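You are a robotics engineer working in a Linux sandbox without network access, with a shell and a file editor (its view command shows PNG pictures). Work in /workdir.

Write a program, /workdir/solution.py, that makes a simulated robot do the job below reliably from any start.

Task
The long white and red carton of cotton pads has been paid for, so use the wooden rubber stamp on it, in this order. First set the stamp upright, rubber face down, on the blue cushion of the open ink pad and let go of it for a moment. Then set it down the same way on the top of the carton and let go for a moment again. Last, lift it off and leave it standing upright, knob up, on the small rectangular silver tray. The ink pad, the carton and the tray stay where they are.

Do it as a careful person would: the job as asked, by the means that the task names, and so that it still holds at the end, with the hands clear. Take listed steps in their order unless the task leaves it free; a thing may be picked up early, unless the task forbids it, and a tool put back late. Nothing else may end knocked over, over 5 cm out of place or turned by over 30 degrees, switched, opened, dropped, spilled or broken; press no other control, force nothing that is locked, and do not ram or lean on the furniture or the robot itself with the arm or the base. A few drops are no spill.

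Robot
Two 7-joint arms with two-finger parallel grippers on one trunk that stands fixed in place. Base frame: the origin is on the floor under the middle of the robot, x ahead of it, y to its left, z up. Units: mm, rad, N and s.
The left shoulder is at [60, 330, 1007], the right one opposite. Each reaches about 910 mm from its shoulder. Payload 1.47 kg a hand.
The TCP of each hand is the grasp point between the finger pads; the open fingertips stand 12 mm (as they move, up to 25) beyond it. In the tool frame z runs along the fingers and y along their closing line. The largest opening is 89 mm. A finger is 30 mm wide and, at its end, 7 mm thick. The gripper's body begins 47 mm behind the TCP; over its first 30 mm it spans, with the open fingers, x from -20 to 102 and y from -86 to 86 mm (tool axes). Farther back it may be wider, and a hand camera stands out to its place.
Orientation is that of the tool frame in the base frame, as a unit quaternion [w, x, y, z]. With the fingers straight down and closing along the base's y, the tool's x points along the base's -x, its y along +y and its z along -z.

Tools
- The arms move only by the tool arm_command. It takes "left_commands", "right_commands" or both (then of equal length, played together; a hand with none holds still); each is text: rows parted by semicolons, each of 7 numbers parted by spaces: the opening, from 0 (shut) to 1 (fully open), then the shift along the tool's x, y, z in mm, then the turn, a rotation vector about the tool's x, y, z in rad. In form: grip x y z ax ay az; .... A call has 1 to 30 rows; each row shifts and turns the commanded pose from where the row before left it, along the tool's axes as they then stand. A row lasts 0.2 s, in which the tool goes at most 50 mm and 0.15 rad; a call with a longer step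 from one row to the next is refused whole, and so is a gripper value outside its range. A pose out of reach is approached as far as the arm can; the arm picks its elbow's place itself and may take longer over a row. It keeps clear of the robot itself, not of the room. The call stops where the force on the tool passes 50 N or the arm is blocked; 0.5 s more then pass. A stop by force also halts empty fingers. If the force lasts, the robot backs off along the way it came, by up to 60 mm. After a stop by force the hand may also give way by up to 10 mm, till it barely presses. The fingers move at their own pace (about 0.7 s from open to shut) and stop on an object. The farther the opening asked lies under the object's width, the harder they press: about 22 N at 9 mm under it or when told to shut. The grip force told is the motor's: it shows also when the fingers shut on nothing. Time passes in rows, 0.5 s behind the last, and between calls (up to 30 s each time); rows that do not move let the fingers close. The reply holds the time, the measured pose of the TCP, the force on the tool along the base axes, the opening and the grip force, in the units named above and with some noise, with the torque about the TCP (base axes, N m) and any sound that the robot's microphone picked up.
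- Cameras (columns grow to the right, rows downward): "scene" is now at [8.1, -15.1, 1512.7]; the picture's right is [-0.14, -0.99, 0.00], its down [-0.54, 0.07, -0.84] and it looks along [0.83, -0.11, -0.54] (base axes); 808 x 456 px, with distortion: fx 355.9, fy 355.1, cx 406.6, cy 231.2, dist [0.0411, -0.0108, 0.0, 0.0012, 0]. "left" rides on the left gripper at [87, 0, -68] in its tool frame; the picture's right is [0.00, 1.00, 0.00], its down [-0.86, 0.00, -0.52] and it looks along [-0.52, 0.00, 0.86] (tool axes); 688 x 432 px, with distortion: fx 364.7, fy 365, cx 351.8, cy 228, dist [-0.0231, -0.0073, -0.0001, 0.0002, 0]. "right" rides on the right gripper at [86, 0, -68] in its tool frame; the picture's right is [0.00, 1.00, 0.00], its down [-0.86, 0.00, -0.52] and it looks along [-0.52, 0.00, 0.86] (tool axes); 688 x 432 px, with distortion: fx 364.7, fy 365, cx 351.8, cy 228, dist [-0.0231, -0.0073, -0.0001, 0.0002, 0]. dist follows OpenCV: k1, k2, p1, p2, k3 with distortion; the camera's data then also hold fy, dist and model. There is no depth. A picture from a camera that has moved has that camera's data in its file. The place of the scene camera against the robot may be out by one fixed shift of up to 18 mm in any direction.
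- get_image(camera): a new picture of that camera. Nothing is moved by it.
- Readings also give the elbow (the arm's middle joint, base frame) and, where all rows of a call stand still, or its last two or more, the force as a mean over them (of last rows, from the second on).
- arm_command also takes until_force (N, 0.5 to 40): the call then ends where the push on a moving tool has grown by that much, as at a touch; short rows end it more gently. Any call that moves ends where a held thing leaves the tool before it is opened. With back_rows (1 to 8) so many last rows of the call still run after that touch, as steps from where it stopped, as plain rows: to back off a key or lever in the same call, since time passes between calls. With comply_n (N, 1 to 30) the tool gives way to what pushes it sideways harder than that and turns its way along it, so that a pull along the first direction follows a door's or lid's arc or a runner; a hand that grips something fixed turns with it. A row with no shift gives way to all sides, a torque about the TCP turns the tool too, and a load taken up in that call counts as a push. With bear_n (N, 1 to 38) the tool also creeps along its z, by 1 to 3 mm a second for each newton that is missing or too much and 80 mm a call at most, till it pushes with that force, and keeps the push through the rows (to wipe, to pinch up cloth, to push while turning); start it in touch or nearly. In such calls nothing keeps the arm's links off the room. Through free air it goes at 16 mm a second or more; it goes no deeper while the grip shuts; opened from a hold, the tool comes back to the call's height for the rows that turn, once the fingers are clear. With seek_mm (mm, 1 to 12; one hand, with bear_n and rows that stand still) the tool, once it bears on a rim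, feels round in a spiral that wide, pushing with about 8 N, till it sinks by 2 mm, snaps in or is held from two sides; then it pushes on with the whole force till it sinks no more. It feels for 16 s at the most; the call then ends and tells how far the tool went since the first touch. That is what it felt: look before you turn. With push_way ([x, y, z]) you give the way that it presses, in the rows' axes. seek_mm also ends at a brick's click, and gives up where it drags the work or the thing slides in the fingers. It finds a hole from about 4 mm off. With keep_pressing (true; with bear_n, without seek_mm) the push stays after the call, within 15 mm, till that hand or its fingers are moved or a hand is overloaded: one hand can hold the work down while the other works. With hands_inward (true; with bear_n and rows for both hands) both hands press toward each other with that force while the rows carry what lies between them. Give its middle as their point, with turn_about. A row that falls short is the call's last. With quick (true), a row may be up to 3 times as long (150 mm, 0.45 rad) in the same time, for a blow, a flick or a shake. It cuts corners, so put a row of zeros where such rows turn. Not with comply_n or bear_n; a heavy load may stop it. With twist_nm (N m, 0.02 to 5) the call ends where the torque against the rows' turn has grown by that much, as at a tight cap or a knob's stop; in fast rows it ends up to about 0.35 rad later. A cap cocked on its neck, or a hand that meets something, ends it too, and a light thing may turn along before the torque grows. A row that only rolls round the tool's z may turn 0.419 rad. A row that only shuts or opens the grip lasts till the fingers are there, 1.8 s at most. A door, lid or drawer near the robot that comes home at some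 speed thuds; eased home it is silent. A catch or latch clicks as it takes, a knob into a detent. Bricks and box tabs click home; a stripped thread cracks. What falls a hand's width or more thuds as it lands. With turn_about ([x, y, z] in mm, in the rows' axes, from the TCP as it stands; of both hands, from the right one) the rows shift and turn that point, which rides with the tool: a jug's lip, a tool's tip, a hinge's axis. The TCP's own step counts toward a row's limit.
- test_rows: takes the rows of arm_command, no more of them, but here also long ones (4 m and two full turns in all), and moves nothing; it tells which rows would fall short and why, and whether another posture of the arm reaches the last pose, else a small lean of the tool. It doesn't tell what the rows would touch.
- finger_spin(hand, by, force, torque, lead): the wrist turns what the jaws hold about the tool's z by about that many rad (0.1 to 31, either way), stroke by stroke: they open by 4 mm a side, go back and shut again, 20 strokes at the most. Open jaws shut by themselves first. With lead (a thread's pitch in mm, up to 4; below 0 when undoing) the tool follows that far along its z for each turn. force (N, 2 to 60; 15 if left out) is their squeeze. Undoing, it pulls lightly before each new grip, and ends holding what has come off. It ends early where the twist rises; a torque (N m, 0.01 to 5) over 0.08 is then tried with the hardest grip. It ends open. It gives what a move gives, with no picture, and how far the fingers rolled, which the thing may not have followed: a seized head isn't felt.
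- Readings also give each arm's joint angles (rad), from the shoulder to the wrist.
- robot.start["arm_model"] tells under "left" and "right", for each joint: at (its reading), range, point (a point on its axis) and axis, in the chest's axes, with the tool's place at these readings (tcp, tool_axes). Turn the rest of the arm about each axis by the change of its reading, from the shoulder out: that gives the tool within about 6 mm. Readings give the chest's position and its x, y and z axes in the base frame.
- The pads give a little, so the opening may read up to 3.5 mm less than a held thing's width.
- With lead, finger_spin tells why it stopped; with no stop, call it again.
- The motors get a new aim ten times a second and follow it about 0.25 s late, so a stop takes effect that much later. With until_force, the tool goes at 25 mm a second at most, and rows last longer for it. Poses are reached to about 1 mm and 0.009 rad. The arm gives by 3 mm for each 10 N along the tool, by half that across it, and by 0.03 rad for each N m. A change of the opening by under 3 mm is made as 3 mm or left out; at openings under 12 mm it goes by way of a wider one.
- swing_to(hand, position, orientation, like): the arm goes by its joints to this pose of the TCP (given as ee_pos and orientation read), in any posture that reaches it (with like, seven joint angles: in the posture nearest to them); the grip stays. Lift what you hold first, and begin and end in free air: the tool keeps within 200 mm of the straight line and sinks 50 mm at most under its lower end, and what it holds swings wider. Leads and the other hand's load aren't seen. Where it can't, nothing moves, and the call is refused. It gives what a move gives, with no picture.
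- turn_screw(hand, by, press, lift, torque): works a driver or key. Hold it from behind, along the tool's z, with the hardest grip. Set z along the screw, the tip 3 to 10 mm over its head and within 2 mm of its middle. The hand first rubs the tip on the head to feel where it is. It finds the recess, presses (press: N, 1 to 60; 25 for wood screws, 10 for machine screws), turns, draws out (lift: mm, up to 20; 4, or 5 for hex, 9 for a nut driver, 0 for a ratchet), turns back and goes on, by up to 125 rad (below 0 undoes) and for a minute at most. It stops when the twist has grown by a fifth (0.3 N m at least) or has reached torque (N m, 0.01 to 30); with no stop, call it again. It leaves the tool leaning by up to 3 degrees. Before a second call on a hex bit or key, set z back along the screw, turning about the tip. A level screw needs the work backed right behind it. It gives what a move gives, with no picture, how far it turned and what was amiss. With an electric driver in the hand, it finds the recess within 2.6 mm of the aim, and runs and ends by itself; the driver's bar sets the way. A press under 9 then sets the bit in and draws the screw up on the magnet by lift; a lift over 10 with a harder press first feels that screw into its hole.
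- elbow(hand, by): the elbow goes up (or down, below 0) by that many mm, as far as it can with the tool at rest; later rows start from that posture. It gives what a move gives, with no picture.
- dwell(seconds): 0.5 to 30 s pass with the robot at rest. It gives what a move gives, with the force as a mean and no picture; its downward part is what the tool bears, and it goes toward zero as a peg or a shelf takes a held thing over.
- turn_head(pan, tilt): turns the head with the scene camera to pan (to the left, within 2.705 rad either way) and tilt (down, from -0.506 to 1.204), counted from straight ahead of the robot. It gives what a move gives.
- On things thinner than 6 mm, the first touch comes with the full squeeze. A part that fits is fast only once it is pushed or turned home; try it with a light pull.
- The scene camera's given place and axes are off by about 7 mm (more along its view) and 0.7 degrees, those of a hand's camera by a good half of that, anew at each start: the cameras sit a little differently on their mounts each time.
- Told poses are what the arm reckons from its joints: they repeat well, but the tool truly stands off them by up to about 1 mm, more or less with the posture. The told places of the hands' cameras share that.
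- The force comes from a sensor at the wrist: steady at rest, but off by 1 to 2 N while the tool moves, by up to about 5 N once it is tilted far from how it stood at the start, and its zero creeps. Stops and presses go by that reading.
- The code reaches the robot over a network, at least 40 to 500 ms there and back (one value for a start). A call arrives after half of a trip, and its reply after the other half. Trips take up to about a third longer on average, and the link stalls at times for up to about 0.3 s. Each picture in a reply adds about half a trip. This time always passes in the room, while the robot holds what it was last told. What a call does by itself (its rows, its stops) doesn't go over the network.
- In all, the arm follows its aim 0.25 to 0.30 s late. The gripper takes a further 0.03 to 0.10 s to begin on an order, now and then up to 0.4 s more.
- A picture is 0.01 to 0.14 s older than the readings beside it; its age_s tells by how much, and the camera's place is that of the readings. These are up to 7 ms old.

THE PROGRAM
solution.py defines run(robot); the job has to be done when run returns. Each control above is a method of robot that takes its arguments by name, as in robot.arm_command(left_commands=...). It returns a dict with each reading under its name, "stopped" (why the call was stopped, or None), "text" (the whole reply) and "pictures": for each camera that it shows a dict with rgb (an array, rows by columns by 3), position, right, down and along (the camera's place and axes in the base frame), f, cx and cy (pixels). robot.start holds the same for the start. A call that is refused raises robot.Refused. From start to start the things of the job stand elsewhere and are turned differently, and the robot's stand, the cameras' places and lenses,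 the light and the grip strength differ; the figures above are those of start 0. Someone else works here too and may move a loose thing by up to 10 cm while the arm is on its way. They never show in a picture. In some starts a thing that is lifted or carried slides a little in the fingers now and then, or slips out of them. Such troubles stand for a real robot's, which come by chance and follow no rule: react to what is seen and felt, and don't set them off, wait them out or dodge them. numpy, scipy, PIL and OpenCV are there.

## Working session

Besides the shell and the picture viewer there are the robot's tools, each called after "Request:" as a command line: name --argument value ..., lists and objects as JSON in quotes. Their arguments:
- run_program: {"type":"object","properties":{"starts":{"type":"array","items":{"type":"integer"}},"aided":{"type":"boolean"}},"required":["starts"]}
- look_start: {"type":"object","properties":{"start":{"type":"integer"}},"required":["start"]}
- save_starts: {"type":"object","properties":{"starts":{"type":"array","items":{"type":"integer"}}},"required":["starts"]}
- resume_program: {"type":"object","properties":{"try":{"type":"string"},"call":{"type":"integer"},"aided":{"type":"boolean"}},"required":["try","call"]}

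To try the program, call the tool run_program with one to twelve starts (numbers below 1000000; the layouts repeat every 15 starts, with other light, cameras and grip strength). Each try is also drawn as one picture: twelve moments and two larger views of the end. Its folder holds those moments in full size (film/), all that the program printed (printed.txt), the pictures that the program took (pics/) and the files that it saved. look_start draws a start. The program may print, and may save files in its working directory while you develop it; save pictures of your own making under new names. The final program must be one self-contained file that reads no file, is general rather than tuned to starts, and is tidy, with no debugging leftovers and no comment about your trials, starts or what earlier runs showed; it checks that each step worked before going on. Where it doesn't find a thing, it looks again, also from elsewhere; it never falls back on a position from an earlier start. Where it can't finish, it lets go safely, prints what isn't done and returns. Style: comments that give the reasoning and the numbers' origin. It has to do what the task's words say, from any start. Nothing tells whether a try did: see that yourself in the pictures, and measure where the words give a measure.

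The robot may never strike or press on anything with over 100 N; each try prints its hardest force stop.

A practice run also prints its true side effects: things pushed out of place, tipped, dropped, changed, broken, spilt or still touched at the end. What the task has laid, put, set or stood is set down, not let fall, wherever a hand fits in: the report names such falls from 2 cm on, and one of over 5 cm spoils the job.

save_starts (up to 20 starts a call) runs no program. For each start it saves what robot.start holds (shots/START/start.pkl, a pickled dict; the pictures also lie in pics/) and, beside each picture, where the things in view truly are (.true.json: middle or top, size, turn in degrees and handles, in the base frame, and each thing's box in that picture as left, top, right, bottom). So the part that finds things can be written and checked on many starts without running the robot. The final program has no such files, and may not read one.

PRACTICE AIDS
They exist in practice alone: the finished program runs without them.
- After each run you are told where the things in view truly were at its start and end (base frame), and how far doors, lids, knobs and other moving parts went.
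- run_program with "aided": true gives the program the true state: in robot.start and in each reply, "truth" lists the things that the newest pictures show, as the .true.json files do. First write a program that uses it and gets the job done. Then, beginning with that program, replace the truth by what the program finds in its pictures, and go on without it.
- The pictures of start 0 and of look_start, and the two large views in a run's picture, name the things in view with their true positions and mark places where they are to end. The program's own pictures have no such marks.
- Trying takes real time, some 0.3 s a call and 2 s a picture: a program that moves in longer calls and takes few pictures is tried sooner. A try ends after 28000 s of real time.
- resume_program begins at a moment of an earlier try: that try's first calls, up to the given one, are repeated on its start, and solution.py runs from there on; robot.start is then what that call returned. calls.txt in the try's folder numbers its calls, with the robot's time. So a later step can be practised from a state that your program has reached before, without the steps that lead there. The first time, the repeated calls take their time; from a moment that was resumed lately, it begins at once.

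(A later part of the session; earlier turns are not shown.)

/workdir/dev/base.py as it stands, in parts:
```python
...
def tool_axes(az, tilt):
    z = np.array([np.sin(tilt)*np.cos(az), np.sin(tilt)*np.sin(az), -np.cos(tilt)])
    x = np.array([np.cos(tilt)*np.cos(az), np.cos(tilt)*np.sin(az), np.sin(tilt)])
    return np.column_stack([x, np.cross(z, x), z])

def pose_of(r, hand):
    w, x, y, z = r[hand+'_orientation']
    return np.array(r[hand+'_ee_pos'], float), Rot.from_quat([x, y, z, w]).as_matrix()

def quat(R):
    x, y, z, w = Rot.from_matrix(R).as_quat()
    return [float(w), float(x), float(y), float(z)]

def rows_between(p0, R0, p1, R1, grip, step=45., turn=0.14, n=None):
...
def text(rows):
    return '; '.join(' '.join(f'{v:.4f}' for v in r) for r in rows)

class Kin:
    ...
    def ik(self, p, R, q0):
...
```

View /workdir/pics/m.png

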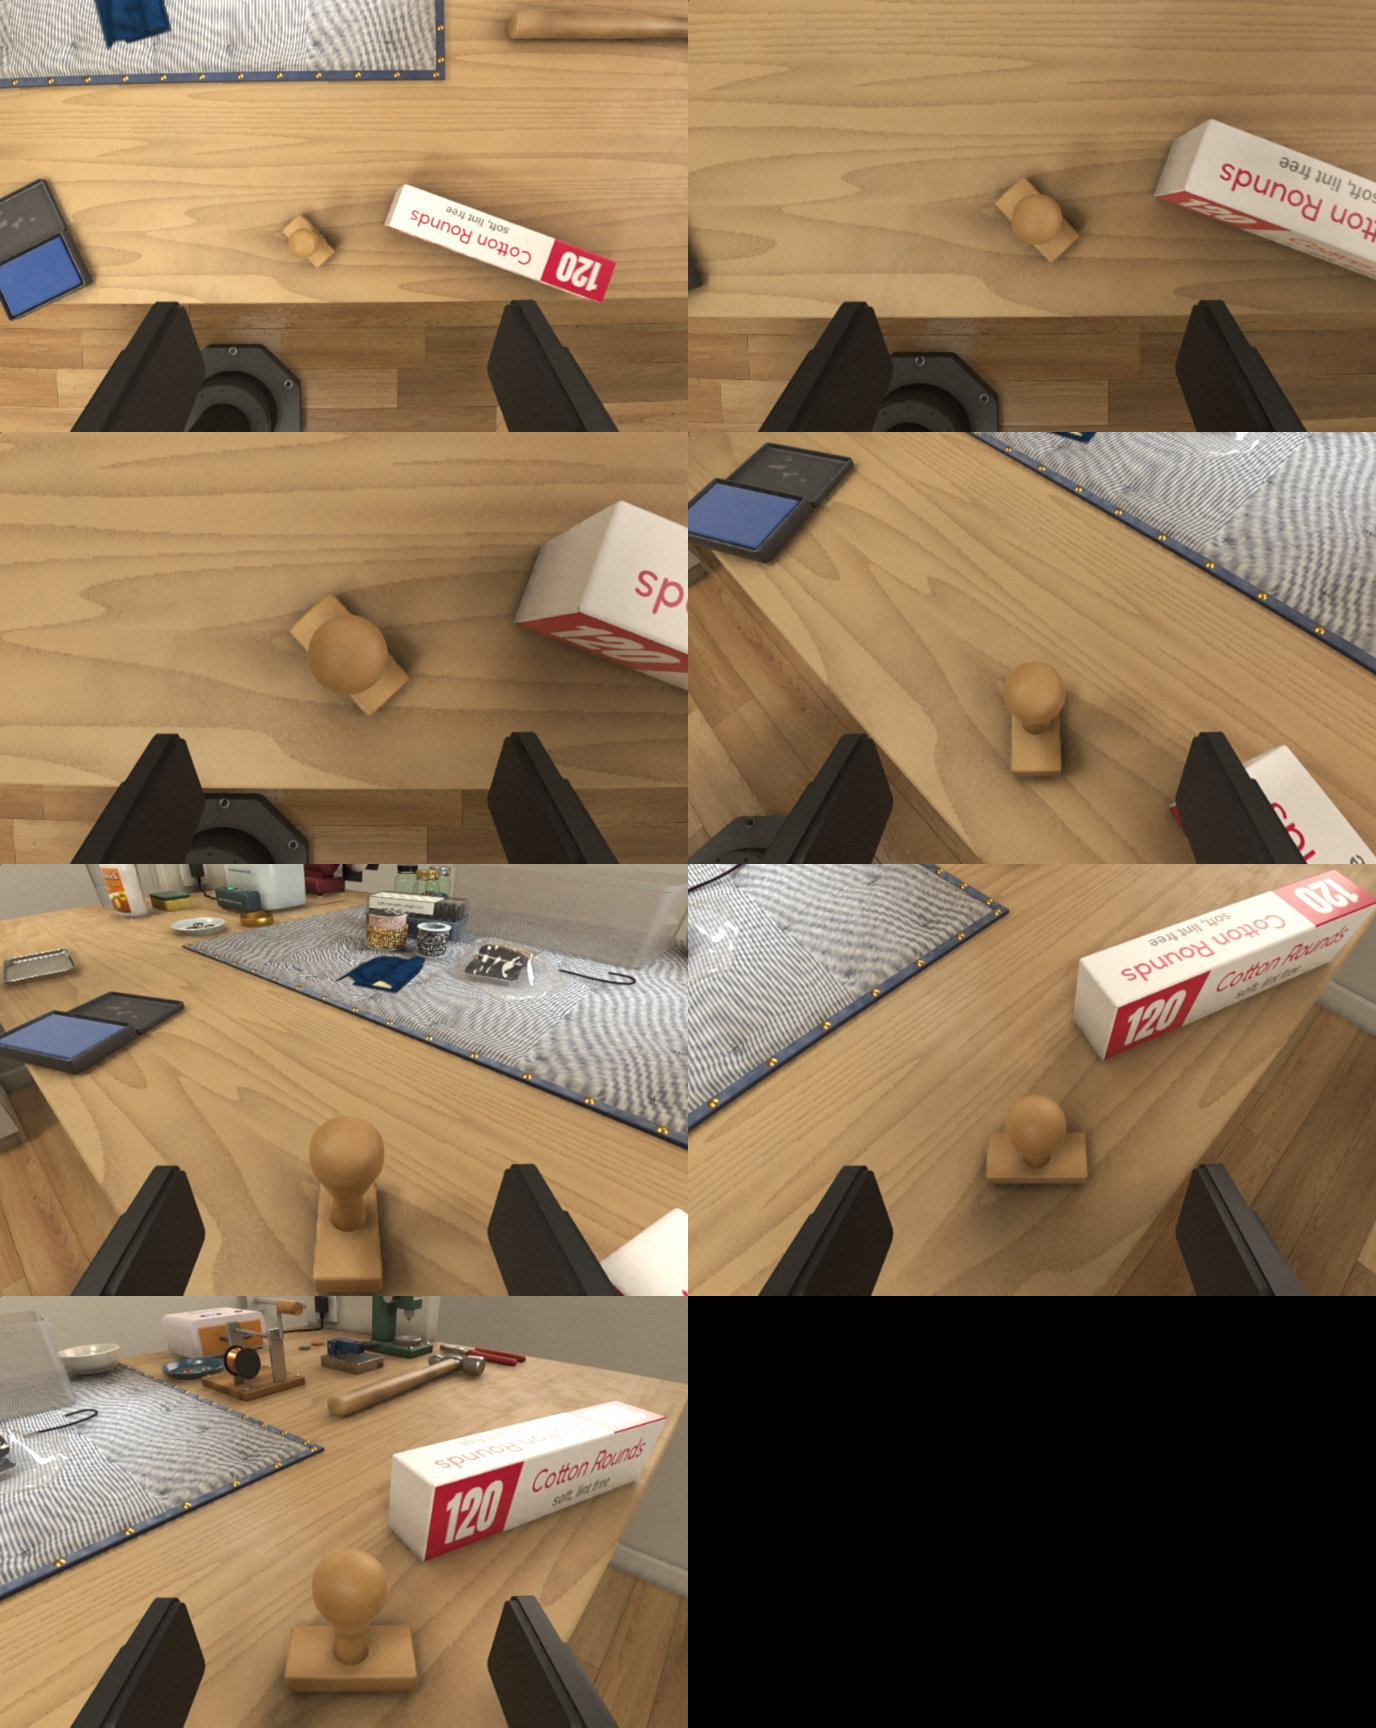

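```bash
cd /workdir; cat > dev/cam.py <<'E'
import json, numpy as np, cv2
def load(f):
    d=json.load(open(f[:-4]+'.json'))
    d={k:(np.array(v) if isinstance(v,list) else v) for k,v in d.items()}
    d['rgb']=cv2.imread(f)[:,:,::-1].copy()
    return d
def project(d,P):
    P=np.asarray(P,float)-d['position']
    x,y,z=P@d['right'],P@d['down'],P@d['along']
    x=x/z;y=y/z;r2=x*x+y*y;k1,k2,p1,p2,k3=d['dist']
    s=1+r2*(k1+r2*(k2+r2*k3))
    return np.stack([d['cx']+d['f']*(x*s+2*p1*x*y+p2*(r2+2*x*x)), d['cy']+d['fy']*(y*s+p1*(r2+2*y*y)+2*p2*x*y)],-1)
E
python3 - <<'E'
import sys; sys.path.insert(0,'dev')
from cam import *
out=[]
for n in ('009','012','014','019','021'):
    d=load(f'runs/003_start6/pics/{n}_right.png')
    c=project(d,[618,-351,839]); 
    x0,y0=int(c[0]-110),int(np.clip(c[1]-130,0,432-240))
    im=cv2.resize(d['rgb'][y0:y0+240,x0:x0+220,::-1],None,fx=2.5,fy=2.5,interpolation=cv2.INTER_CUBIC)
    im=np.clip((im.astype(float)-60)*1.5+40,0,255).astype(np.uint8)
    out.append(im); print(n,x0,y0,c)
out.append(np.zeros_like(im))
cv2.imwrite('pics/m.png',np.vstack([np.hstack(out[:3]),np.hstack(out[3:])]))
E
```

```text
009 243 96 [353.01164135 226.55251549]
012 240 149 [350.00436547 279.56733673]
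014 241 192 [351.6477922  325.81035468]
019 241 150 [351.93356709 280.33828038]
021 243 192 [353.49489513 327.11477753]
```

View /workdir/pics/m.png

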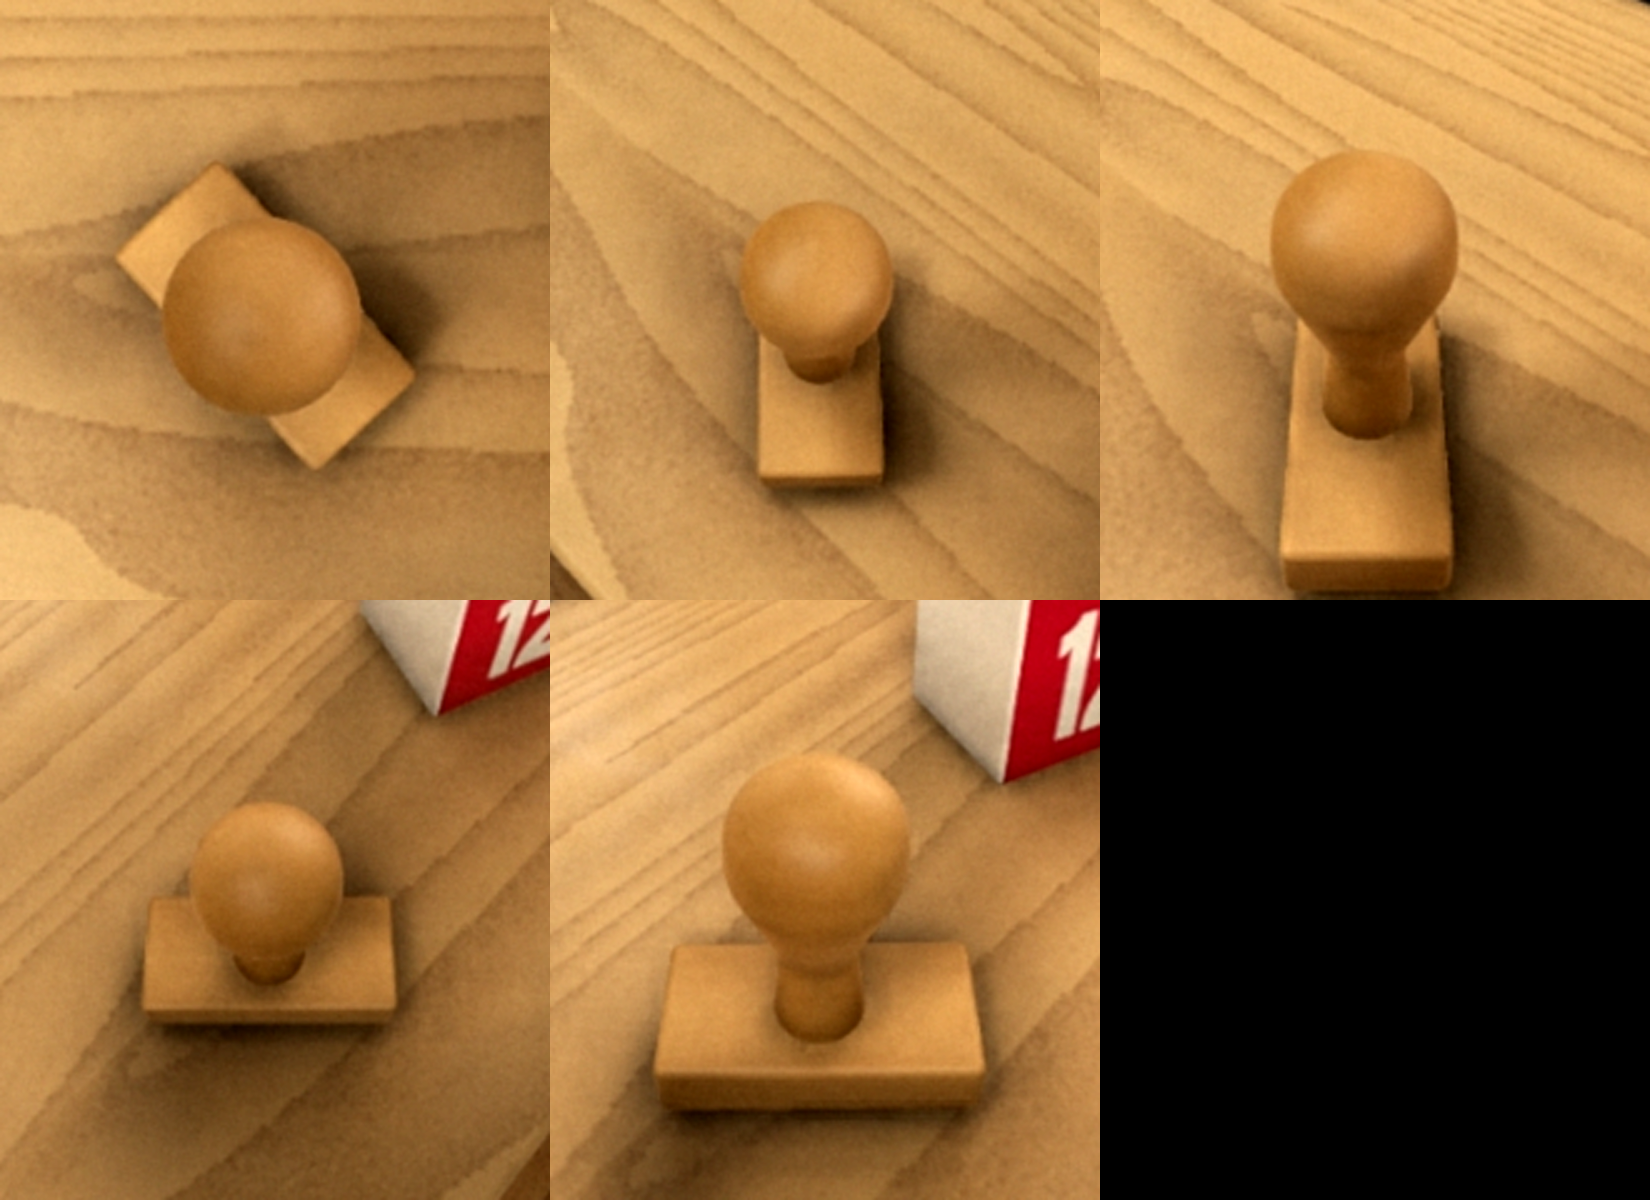

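```bash
cd /workdir; python3 - <<'E'
import sys; sys.path.insert(0,'dev')
from cam import *
from scipy.optimize import least_squares
from scipy.spatial.transform import Rotation as Rot
V={'009':(243,96,0,0),'012':(240,149,550,0),'014':(241,192,1100,0),'019':(241,150,0,600),'021':(243,192,550,600)}
D={n:load(f'runs/003_start6/pics/{n}_right.png') for n in V}
def px(n,u,v):
    x0,y0,a,b=V[n]; return np.array([x0+(u-a+.5)/2.5-.5,y0+(v-b+.5)/2.5-.5])
top={'009':[(217,162),(116,259),(317,470),(415,374)],'012':[(758,478),(884,477)],'014':[(1281,557),(1453,556)],'019':[(150,899),(391,897),(143,1011),(398,1009)],'021':[(672,946),(967,943),(654,1076),(987,1072)]}
bot={'014':[(1286,590),(1448,590)],'021':[(662,1108),(978,1106)]}
ball={'009':(163,360,217),'012':(741,893,201),'014':(1271,1459,150),'019':(191,343,802),'021':(723,910,754)}
def cam(d,x):
    A=np.array([d['right'],d['down'],d['along']]).T
    A2=A@Rot.from_rotvec(x[3:6]).as_matrix()
    return dict(d,position=d['position']+A@x[:3],right=A2[:,0],down=A2[:,1],along=A2[:,2])
def res(x):
    L,W,H,H0,r,zb,yaw,dx,dy,rz=x[6:]
    e=np.array([np.cos(yaw),np.sin(yaw),0]);f=np.array([-e[1],e[0],0]);c=np.array([618+dx,-351+dy,800.])
    out=[]
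    for n in V:
        d=cam(D[n],x)
        for pts,h in ((top,H),(bot,H0)):
            C=project(d,[c+a*L/2*e+b*W/2*f+[0,0,h] for a in(-1,1) for b in(-1,1)])
            for p in pts.get(n,[]):
                q=px(n,*p); out+=list(C[np.argmin(np.linalg.norm(C-q,axis=1))]-q)
        t,u=np.meshgrid(np.linspace(0,np.pi,60),np.linspace(0,2*np.pi,90))
        S=np.stack([r*np.sin(t)*np.cos(u),r*np.sin(t)*np.sin(u),zb+rz*np.cos(t)],-1).reshape(-1,3)+c
        P=project(d,S); l,rr,tp=ball[n]
        out+=[P[:,0].min()-px(n,l,0)[0],P[:,0].max()-px(n,rr,0)[0],P[:,1].min()-px(n,0,tp)[1]]
    return np.r_[out,x[:3]/6,x[3:6]/.01,dx,dy,(zb+rz-78)*2,(L-62)]
r=least_squares(res,[0,0,0,0,0,0,62,26,20,4,16,62,np.radians(43),0,0,16])
np.set_printoptions(precision=3,suppress=True); print(r.x, np.sqrt(np.mean(r.fun**2)))
x=r.x
# profile of the knob: overlay rings
out=[]
prof=[(19,8),(24,8),(30,7.3),(36,7),(42,8.5),(48,11.5),(54,14.3),(60,15.8),(64,16),(68,15.3),(72,13),(76,8),(78,0)]
for n in ('014','021'):
    d=cam(D[n],x); x0,y0,_,_=V[n]
    im=cv2.resize(d['rgb'][y0:y0+240,x0+30:x0+190,::-1],None,fx=4,fy=4,interpolation=cv2.INTER_CUBIC)
    for z,rr in prof:
        u=np.linspace(0,2*np.pi,60)
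        P=(project(d,np.stack([618+x[13]+rr*np.cos(u),-351+x[14]+rr*np.sin(u),800+z+0*u],1))-[x0+30,y0]+.5)*4-.5
        for p in P: cv2.circle(im,(int(p[0]),int(p[1])),1,(255,0,0),-1)
    out.append(im)
cv2.imwrite('pics/m.png',np.hstack(out))
E
```

```text
[ 2.354  1.119  2.688 -0.006 -0.002  0.005 62.132 29.517 15.959  3.862
 15.881 61.022  0.756 -0.114  0.084 16.546] 0.500797274367756
```

View /workdir/pics/m.png

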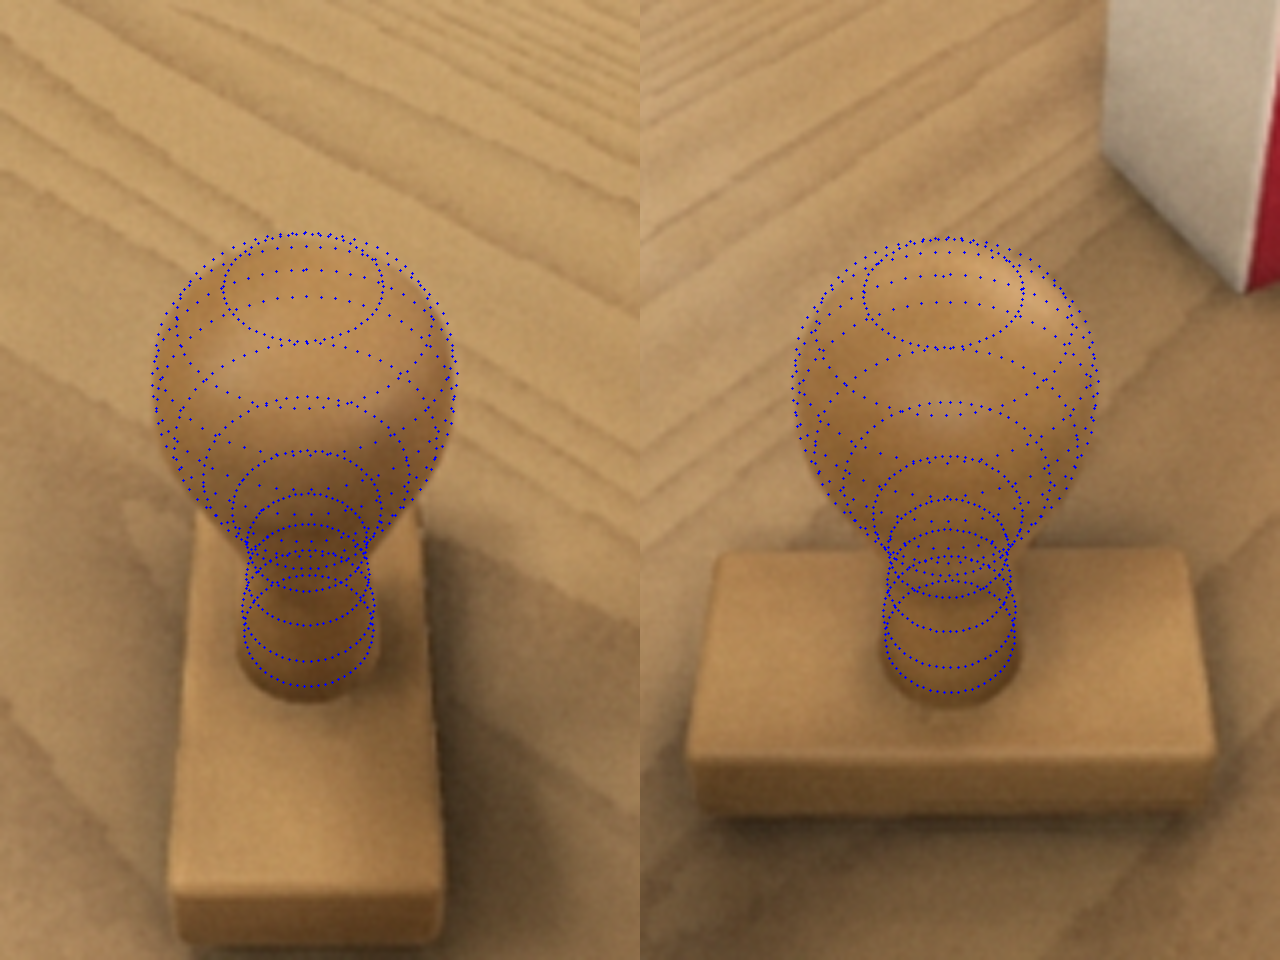

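```bash
cd /workdir; cat >> dev/base.py <<'E'

class Dev:
    def __init__(self, robot):
        self.robot = robot; self.r = robot.start
        self.K = {h: Kin(robot.start, h) for h in ('left', 'right')}
        self.T = {}; self.note(robot.start); self.grip = {'left': 1., 'right': 1.}; self.n = 0
    def note(self, r):
        for t in r.get('truth', []):
            self.T[t['name'] + (' top' if 'top' in t else '')] = t
    def log(self, r, tag, hand):
        self.r = r; self.note(r)
        extra = [l for l in r['text'].split('\n') if not any(l.startswith(k) for k in ('time_s', 'left_', 'right_', 'chest', 'head', 'left joints', 'right joints'))]
        s = self.T.get('rubber stamp', {})
        print(f"{r['time_s']:6.1f} {tag} {hand} stop={r['stopped']} p={r[hand+'_ee_pos']} F={r[hand+'_ft_force']} w={r[hand+'_grip_width']} g={r[hand+'_finger_force']} q={np.round(r[hand+'_joint angles'],2).tolist()} | {s.get('centre')} {s.get('yaw')} {s.get('tilt')}", extra or '')
    def go(self, hand, p, R=None, grip=None, step=45., tag='go', **kw):
        p0, R0 = pose_of(self.r, hand)
        if grip is not None: self.grip[hand] = grip
        rows = rows_between(p0, R0, np.array(p, float), R0 if R is None else R, self.grip[hand], step)
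        for i in range(0, len(rows), 30):
            r = self.robot.arm_command(**{hand+'_commands': text(rows[i:i+30])}, **kw)
            self.log(r, tag, hand)
            if r['stopped']: break
        return r
    def jaw(self, hand, g):
        self.grip[hand] = g
        self.log(self.robot.arm_command(**{hand+'_commands': text([[g, 0, 0, 0, 0, 0, 0]])}), f'jaw {g:.2f}', hand)
    def swing(self, hand, p, R, seed=(0, -.16, 0, 1.9, 0, .87, 0)):
        q = self.K[hand].ik(np.array(p, float), R, seed)
        r = self.robot.swing_to(hand=hand, position=[float(v) for v in p], orientation=quat(R), like=[float(v) for v in q])
        self.log(r, f'swing {np.round(q,2)}', hand)
    def pic(self, cam):
        r = self.robot.get_image(camera=cam); self.note(r)
        s = self.T.get('rubber stamp', {})
        print('   pic', cam, s.get('centre'), s.get('yaw'), s.get('tilt'), [t['name'] for t in r.get('truth', [])])
        return r
UP = np.array([0, 0, 1.])
def flat(a): return np.array([np.cos(a), np.sin(a), 0])
rad = np.radians
E
cat dev/base.py > solution.py; cat >> solution.py <<'E'

def run(robot):
    d = Dev(robot)
    d.swing('left', [600, 250, 1150], tool_axes(0, rad(31)))
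    d.swing('right', [600, -400, 1150], tool_axes(0, rad(31)))
    d.pic('left'); d.pic('right')
    s = d.T['rubber stamp']; ball = np.array(s['centre']) + 23*UP
    c = d.T['cotton pad carton']
    dy = (rad(c['yaw']-s['yaw']) + np.pi/2) % np.pi - np.pi/2
    R = tool_axes(-dy/2, rad(31))
    d.go('right', ball - 70*R[:, 2], R, grip=.7)
    d.go('right', ball, R, step=20)
    d.jaw('right', 0.2); d.pic('right')
    d.go('right', ball + 90*UP, R, step=20); d.pic('right')
    R = tool_axes(dy/2, rad(31))
    top = np.array(c['centre']) + 31*UP + 50*flat(rad(c['yaw']))
    d.go('right', top + 90*UP, R); d.pic('right')
    d.go('right', top + 68*UP, R, step=10)
    d.go('right', top + 54*UP, R, step=1, until_force=3)
    d.log(robot.dwell(seconds=.5), 'dwell', 'right')
    d.jaw('right', .7); d.pic('right')
    d.go('right', top + 62*UP - 70*R[:, 2], R, step=20); d.pic('right')
    s = d.T['rubber stamp']; foot = np.array(s['centre']) - 39*UP
    R = tool_axes(0, rad(88))
    p = foot + 34*UP - 12*R[:, 2]
    d.go('right', p - 60*R[:, 2] + 40*UP, R); d.pic('right')
    d.go('right', p - 50*R[:, 2], R)
    d.go('right', p, R, step=15); d.pic('right')
    d.jaw('right', 0); d.pic('right')
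    d.go('right', p + 30*UP, R, step=15); d.pic('right')
    R = tool_axes(rad(70), rad(88))
    axis = np.array([680, 60, 900.])
    d.go('right', axis - 12*R[:, 2], R); d.pic('right'); d.pic('scene')
    s = d.T['rubber stamp']; ball = np.array(s['centre']) + 23*UP
    R2 = tool_axes(rad(-90), rad(45))
    d.swing('left', ball - 110*R2[:, 2], R2); d.pic('left')
    p = ball - 16*R2[:, 2] + 7*R2[:, 0]
    d.go('left', p - 40*R2[:, 2], R2, grip=.6); d.pic('left'); d.pic('right')
    d.go('left', p, R2, step=8); d.pic('left'); d.pic('right'); d.pic('scene')
    d.jaw('left', .2); d.pic('left')
    d.jaw('right', .6); d.pic('left')
    d.go('right', axis - 100*R[:, 2], R, step=15); d.pic('right'); d.pic('left')
E
```

```text
(no output)
```

Request:
run_program --starts '[6]' --aided true

```text
start 6: the program ran to its end; ended at 52 s after 47 calls; force stops 0; side effects: stamp is still touched; picture: runs/004_start6/film.png
truly, at the start (base frame, mm): rubber stamp middle [618.0, -351.0, 839.0], turned 43.0 degrees; ink pad top [577.0, -17.0, 814.0], turned -65.0 degrees; cotton pad carton middle [615.0, -565.0, 831.0], turned 70.0 degrees; silver tray top [618.0, 283.0, 804.0], turned -99.0 degrees; ink pad middle [610.0, -2.0, 808.0], turned -65.0 degrees
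truly, at the end (base frame, mm): rubber stamp middle [681.0, 60.0, 905.0], turned 140.0 degrees; ink pad top [577.0, -17.0, 814.0], turned -65.0 degrees; cotton pad carton middle [615.0, -565.0, 831.0], turned 70.0 degrees; silver tray top [618.0, 283.0, 804.0], turned -99.0 degrees; ink pad middle [610.0, -2.0, 808.0], turned -65.0 degrees; silver display tray middle [618.0, 283.0, 804.0], turned -99.0 degrees; polishing cloth middle [918.0, -140.0, 813.0], its own corners [[980.0, -155.0, 811.0], [962.0, -94.0, 815.0], [849.0, -107.0, 811.0], [871.0, -189.0, 811.0]], 46% lying open; copper ring middle [872.0, 295.0, 807.0], turned -90.0 degrees; gold ring middle [906.0, 286.0, 807.0], turned -90.0 degrees; ring dish middle [890.0, 300.0, 808.0], turned -90.0 degrees; silver ring middle [898.0, 318.0, 807.0], turned -90.0 degrees; gold chain spool middle [1024.0, -51.0, 834.0], turned -90.0 degrees; brass bangle middle [1000.0, 265.0, 808.0], turned -90.0 degrees; silver chain spool middle [1031.0, -132.0, 829.0], turned -90.0 degrees; clear cord bag middle [1001.0, -252.0, 822.0]; suede lace card middle [1038.0, -249.0, 837.0], turned -90.0 degrees
truly, parts that move: coil winder crank turns from 0 (shut) to 360 (open) degrees: 0 at the start, 0 to 0 on the way, 0 at the end; copper wire reel turns from 0 (shut) to 360 (open) degrees: 0 at the start, 0 to 0 on the way, 0 at the end
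0 q=[0.18, 0.63, 0.01, 1.41, 0.87, 1.12, -1.79] | [682.0, 60.0, 905.0] 140.0 1 
   pic left [682.0, 60.0, 905.0] 140.0 1 ['rubber stamp', 'ink pad', 'cotton pad carton', 'silver tray', 'ink pad', 'silver display tray', 'polishing cloth', 'copper ring', 'gold ring', 'ring dish', 'silver ring', 'gold chain spool', 'brass bangle', 'silver chain spool']
   pic right [682.0, 60.0, 905.0] 140.0 1 ['rubber stamp', 'ink pad', 'cotton pad carton', 'silver tray', 'ink pad', 'silver display tray', 'polishing cloth', 'copper ring', 'ring dish', 'silver ring', 'gold chain spool', 'brass bangle', 'silver chain spool']
   pic scene [682.0, 60.0, 905.0] 140.0 1 ['rubber stamp', 'ink pad', 'cotton pad carton', 'silver tray', 'ink pad', 'silver display tray', 'polishing cloth', 'copper ring', 'ring dish', 'silver ring', 'gold chain spool', 'brass bangle', 'silver chain spool']
  48.2 jaw 0.20 left stop=None p=[681.9, 66.7, 944.4] F=[-0.3, 0.9, 0.7] w=30.7 g=27.8 q=[0.18, 0.62, 0.01, 1.41, 0.87, 1.12, -1.79] | [682.0, 60.0, 905.0] 140.0 1 
   pic left [682.0, 60.0, 905.0] 140.0 1 ['rubber stamp', 'ink pad', 'cotton pad carton', 'silver tray', 'ink pad', 'silver display tray', 'polishing cloth', 'copper ring', 'ring dish', 'silver ring', 'gold chain spool', 'brass bangle', 'silver chain spool']
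  49.8 jaw 0.60 right stop=None p=[677.5, 48.7, 899.3] F=[-0.7, 1.4, -2.7] w=53.6 g=0.1 q=[0.02, 0.81, 0.4, 1.66, 1.94, 0.94, -2.64] | [681.0, 60.0, 905.0] 140.0 1 
   pic left [681.0, 60.0, 905.0] 140.0 1 ['rubber stamp', 'ink pad', 'cotton pad carton', 'silver tray', 'ink pad', 'silver display tray', 'polishing cloth', 'copper ring', 'ring dish', 'silver ring', 'gold chain spool', 'brass bangle', 'silver chain spool']
  51.9 go right stop=None p=[646.5, -34.5, 903.3] F=[-0.6, 1.2, -2.8] w=53.6 g=0.0 q=[-0.14, 0.66, 0.36, 1.9, 1.87, 1.09, -2.64] | [681.0, 60.0, 905.0] 140.0 1 
   pic right [681.0, 59.0, 905.0] 140.0 1 ['rubber stamp', 'ink pad', 'cotton pad carton', 'silver tray', 'ink pad', 'silver display tray', 'polishing cloth', 'copper ring', 'gold ring', 'ring dish', 'silver ring', 'gold chain spool', 'brass bangle', 'silver chain spool', 'clear cord bag', 'suede lace card']
   pic left [681.0, 60.0, 905.0] 140.0 1 ['rubber stamp', 'ink pad', 'cotton pad carton', 'silver tray', 'ink pad', 'silver display tray', 'polishing cloth', 'copper ring', 'gold ring', 'ring dish', 'silver ring', 'gold chain spool', 'brass bangle', 'silver chain spool', 'clear cord bag', 'suede lace card']
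```

```bash
cd /workdir; grep -v "   pic" runs/004_start6/printed.txt | cut -c1-260; cat > dev/mont.py <<'E'
import cv2, glob, numpy as np, sys, os
# usage: mont.py out cols scale files...
out,cols,sc=sys.argv[1],int(sys.argv[2]),float(sys.argv[3])
ims=[]
for f in sys.argv[4:]:
    im=cv2.resize(cv2.imread(f),(int(688*sc),int(432*sc)),interpolation=cv2.INTER_AREA)
    cv2.putText(im,'/'.join(f.split('/')[-3::2])[:-4],(3,12),0,.42,(0,255,0),1); ims.append(im)
while len(ims)%cols: ims.append(np.zeros_like(ims[0]))
cv2.imwrite(out,np.vstack([np.hstack(ims[i:i+cols]) for i in range(0,len(ims),cols)]))
E
python3 dev/mont.py pics/m.png 4 0.55 $(ls runs/004_start6/pics/*.png | tail -n +6)
```

```text
   3.9 swing [ 0.05 -0.16  0.12  1.9  -0.09  0.87  0.21] left stop=None p=[599.7, 250.0, 1150.2] F=[-1.0, 0.5, 0.6] w=88.8 g=0.0 q=[0.07, -0.16, 0.1, 1.9, -0.1, 0.87, 0.21] | [618.0, -351.0, 839.0] 43.0 0 
   7.5 swing [-0.04 -0.17 -0.1   1.91  0.08  0.87 -0.18] right stop=None p=[600.0, -399.6, 1149.7] F=[-1.3, 0.7, -0.8] w=88.8 g=0.1 q=[-0.06, -0.17, -0.08, 1.92, 0.08, 0.86, -0.18] | [618.0, -351.0, 839.0] 43.0 0 
  10.0 go right stop=None p=[582.4, -342.3, 922.0] F=[-1.1, 0.3, -0.1] w=62.1 g=0.1 q=[-0.14, -0.02, 0.1, 2.41, -0.42, 0.23, 0.59] | [618.0, -351.0, 839.0] 43.0 0 
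  11.5 go right stop=None p=[617.8, -351.3, 862.1] F=[-1.2, 0.7, 0.0] w=62.1 g=0.1 q=[-0.1, 0.23, 0.01, 2.29, -0.7, 0.12, 0.82] | [618.0, -351.0, 839.0] 43.0 0 
  12.8 jaw 0.20 right stop=None p=[617.6, -351.2, 862.3] F=[-1.1, 1.0, 0.3] w=30.4 g=27.9 q=[-0.1, 0.23, 0.01, 2.29, -0.7, 0.12, 0.82] | [618.0, -352.0, 839.0] 43.0 1 
  14.8 go right stop=None p=[617.9, -350.8, 951.9] F=[-1.2, 0.8, -0.7] w=30.4 g=27.9 q=[-0.19, 0.04, 0.16, 2.26, -0.34, 0.34, 0.49] | [618.0, -351.0, 929.0] 43.0 1 
  17.3 go right stop=None p=[632.4, -517.1, 951.8] F=[-0.9, 0.7, -1.1] w=30.4 g=28.4 q=[-0.52, 0.2, 0.15, 2.0, 0.55, 0.55, -1.03] | [633.0, -517.0, 929.0] 70.0 1 
  19.7 go right stop=None p=[632.6, -518.5, 930.0] F=[-0.8, 0.8, -1.1] w=30.4 g=27.5 q=[-0.52, 0.24, 0.16, 2.02, 0.57, 0.5, -1.07] | [633.0, -519.0, 907.0] 70.0 1 
  22.4 go right stop=stopped in row 10 (right hand): the force on the tool changed by as much as was asked; the commanded pose now lies on the row's line, as far along as the tool got p=[632.1, -519.0, 924.2] F=[-0.6, 0.6, -0.2] w=30.4 g=27.9 q=[-0.52, 0.25, 0
  23.6 dwell right stop=None p=[632.0, -519.0, 924.2] F=[-0.7, 0.8, -0.3] w=30.4 g=27.7 q=[-0.52, 0.25, 0.16, 2.03, 0.58, 0.48, -1.09] | [632.0, -519.0, 901.0] 70.0 1 
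  24.9 jaw 0.70 right stop=None p=[632.0, -519.1, 924.2] F=[-1.3, 0.6, -0.9] w=62.1 g=0.0 q=[-0.53, 0.25, 0.16, 2.02, 0.59, 0.49, -1.09] | [632.0, -519.0, 901.0] 71.0 0 
  26.6 go right stop=None p=[596.6, -526.0, 983.9] F=[-0.9, 0.4, -0.7] w=62.1 g=0.1 q=[-0.56, 0.07, 0.13, 2.07, 0.55, 0.63, -1.06] | [632.0, -519.0, 901.0] 71.0 0 
  29.2 go right stop=None p=[560.3, -519.5, 939.2] F=[-2.7, 2.2, -1.2] w=62.1 g=0.0 q=[-0.65, 0.11, 0.07, 2.57, 2.5, 1.14, -2.87] | [632.0, -519.0, 901.0] 71.0 0 
  30.3 go right stop=None p=[570.6, -518.2, 898.0] F=[-3.0, 2.6, -1.4] w=62.1 g=0.0 q=[-0.64, 0.27, 0.06, 2.52, 2.53, 1.25, -2.96] | [632.0, -519.0, 901.0] 71.0 0 
  31.8 go right stop=None p=[620.3, -519.1, 895.7] F=[-2.9, 2.4, -0.8] w=62.1 g=0.1 q=[-0.59, 0.36, 0.08, 2.37, 2.58, 1.16, -2.95] | [632.0, -519.0, 901.0] 71.0 0 
  33.4 jaw 0.00 right stop=None p=[619.9, -519.3, 895.5] F=[-2.9, 2.4, -1.0] w=22.4 g=27.6 q=[-0.58, 0.36, 0.08, 2.37, 2.59, 1.16, -2.96] | [632.0, -520.0, 901.0] 70.0 0 
  34.9 go right stop=None p=[619.5, -519.1, 926.9] F=[-2.9, 2.3, -1.7] w=22.4 g=28.0 q=[-0.58, 0.27, 0.08, 2.38, 2.57, 1.1, -2.9] | [632.0, -519.0, 933.0] 71.0 0 
  38.6 go right stop=None p=[677.7, 48.9, 898.7] F=[-0.9, 1.4, -3.3] w=22.4 g=27.8 q=[0.02, 0.81, 0.4, 1.66, 1.93, 0.94, -2.64] | [682.0, 60.0, 905.0] 140.0 1 
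  42.3 swing [ 0.1   0.56 -0.06  1.34  0.85  1.32 -1.79] left stop=None p=[681.8, 137.9, 1006.3] F=[-1.4, 0.9, 0.5] w=88.8 g=0.0 q=[0.08, 0.56, -0.04, 1.34, 0.84, 1.32, -1.78] | [682.0, 60.0, 905.0] 140.0 1 
  43.8 go left stop=None p=[682.4, 94.2, 972.1] F=[-1.6, 0.9, 0.3] w=52.8 g=0.1 q=[0.13, 0.6, -0.01, 1.38, 0.86, 1.21, -1.79] | [682.0, 60.0, 905.0] 140.0 1 
  46.1 go left stop=None p=[681.2, 66.6, 943.7] F=[-1.5, 0.9, 0.4] w=52.8 g=0.0 q=[0.18, 0.63, 0.01, 1.41, 0.87, 1.12, -1.79] | [682.0, 60.0, 905.0] 140.0 1 
  48.2 jaw 0.20 left stop=None p=[681.9, 66.7, 944.4] F=[-0.3, 0.9, 0.7] w=30.7 g=27.8 q=[0.18, 0.62, 0.01, 1.41, 0.87, 1.12, -1.79] | [682.0, 60.0, 905.0] 140.0 1 
  49.8 jaw 0.60 right stop=None p=[677.5, 48.7, 899.3] F=[-0.7, 1.4, -2.7] w=53.6 g=0.1 q=[0.02, 0.81, 0.4, 1.66, 1.94, 0.94, -2.64] | [681.0, 60.0, 905.0] 140.0 1 
  51.9 go right stop=None p=[646.5, -34.5, 903.3] F=[-0.6, 1.2, -2.8] w=53.6 g=0.0 q=[-0.14, 0.66, 0.36, 1.9, 1.87, 1.09, -2.64] | [681.0, 60.0, 905.0] 140.0 1 
```

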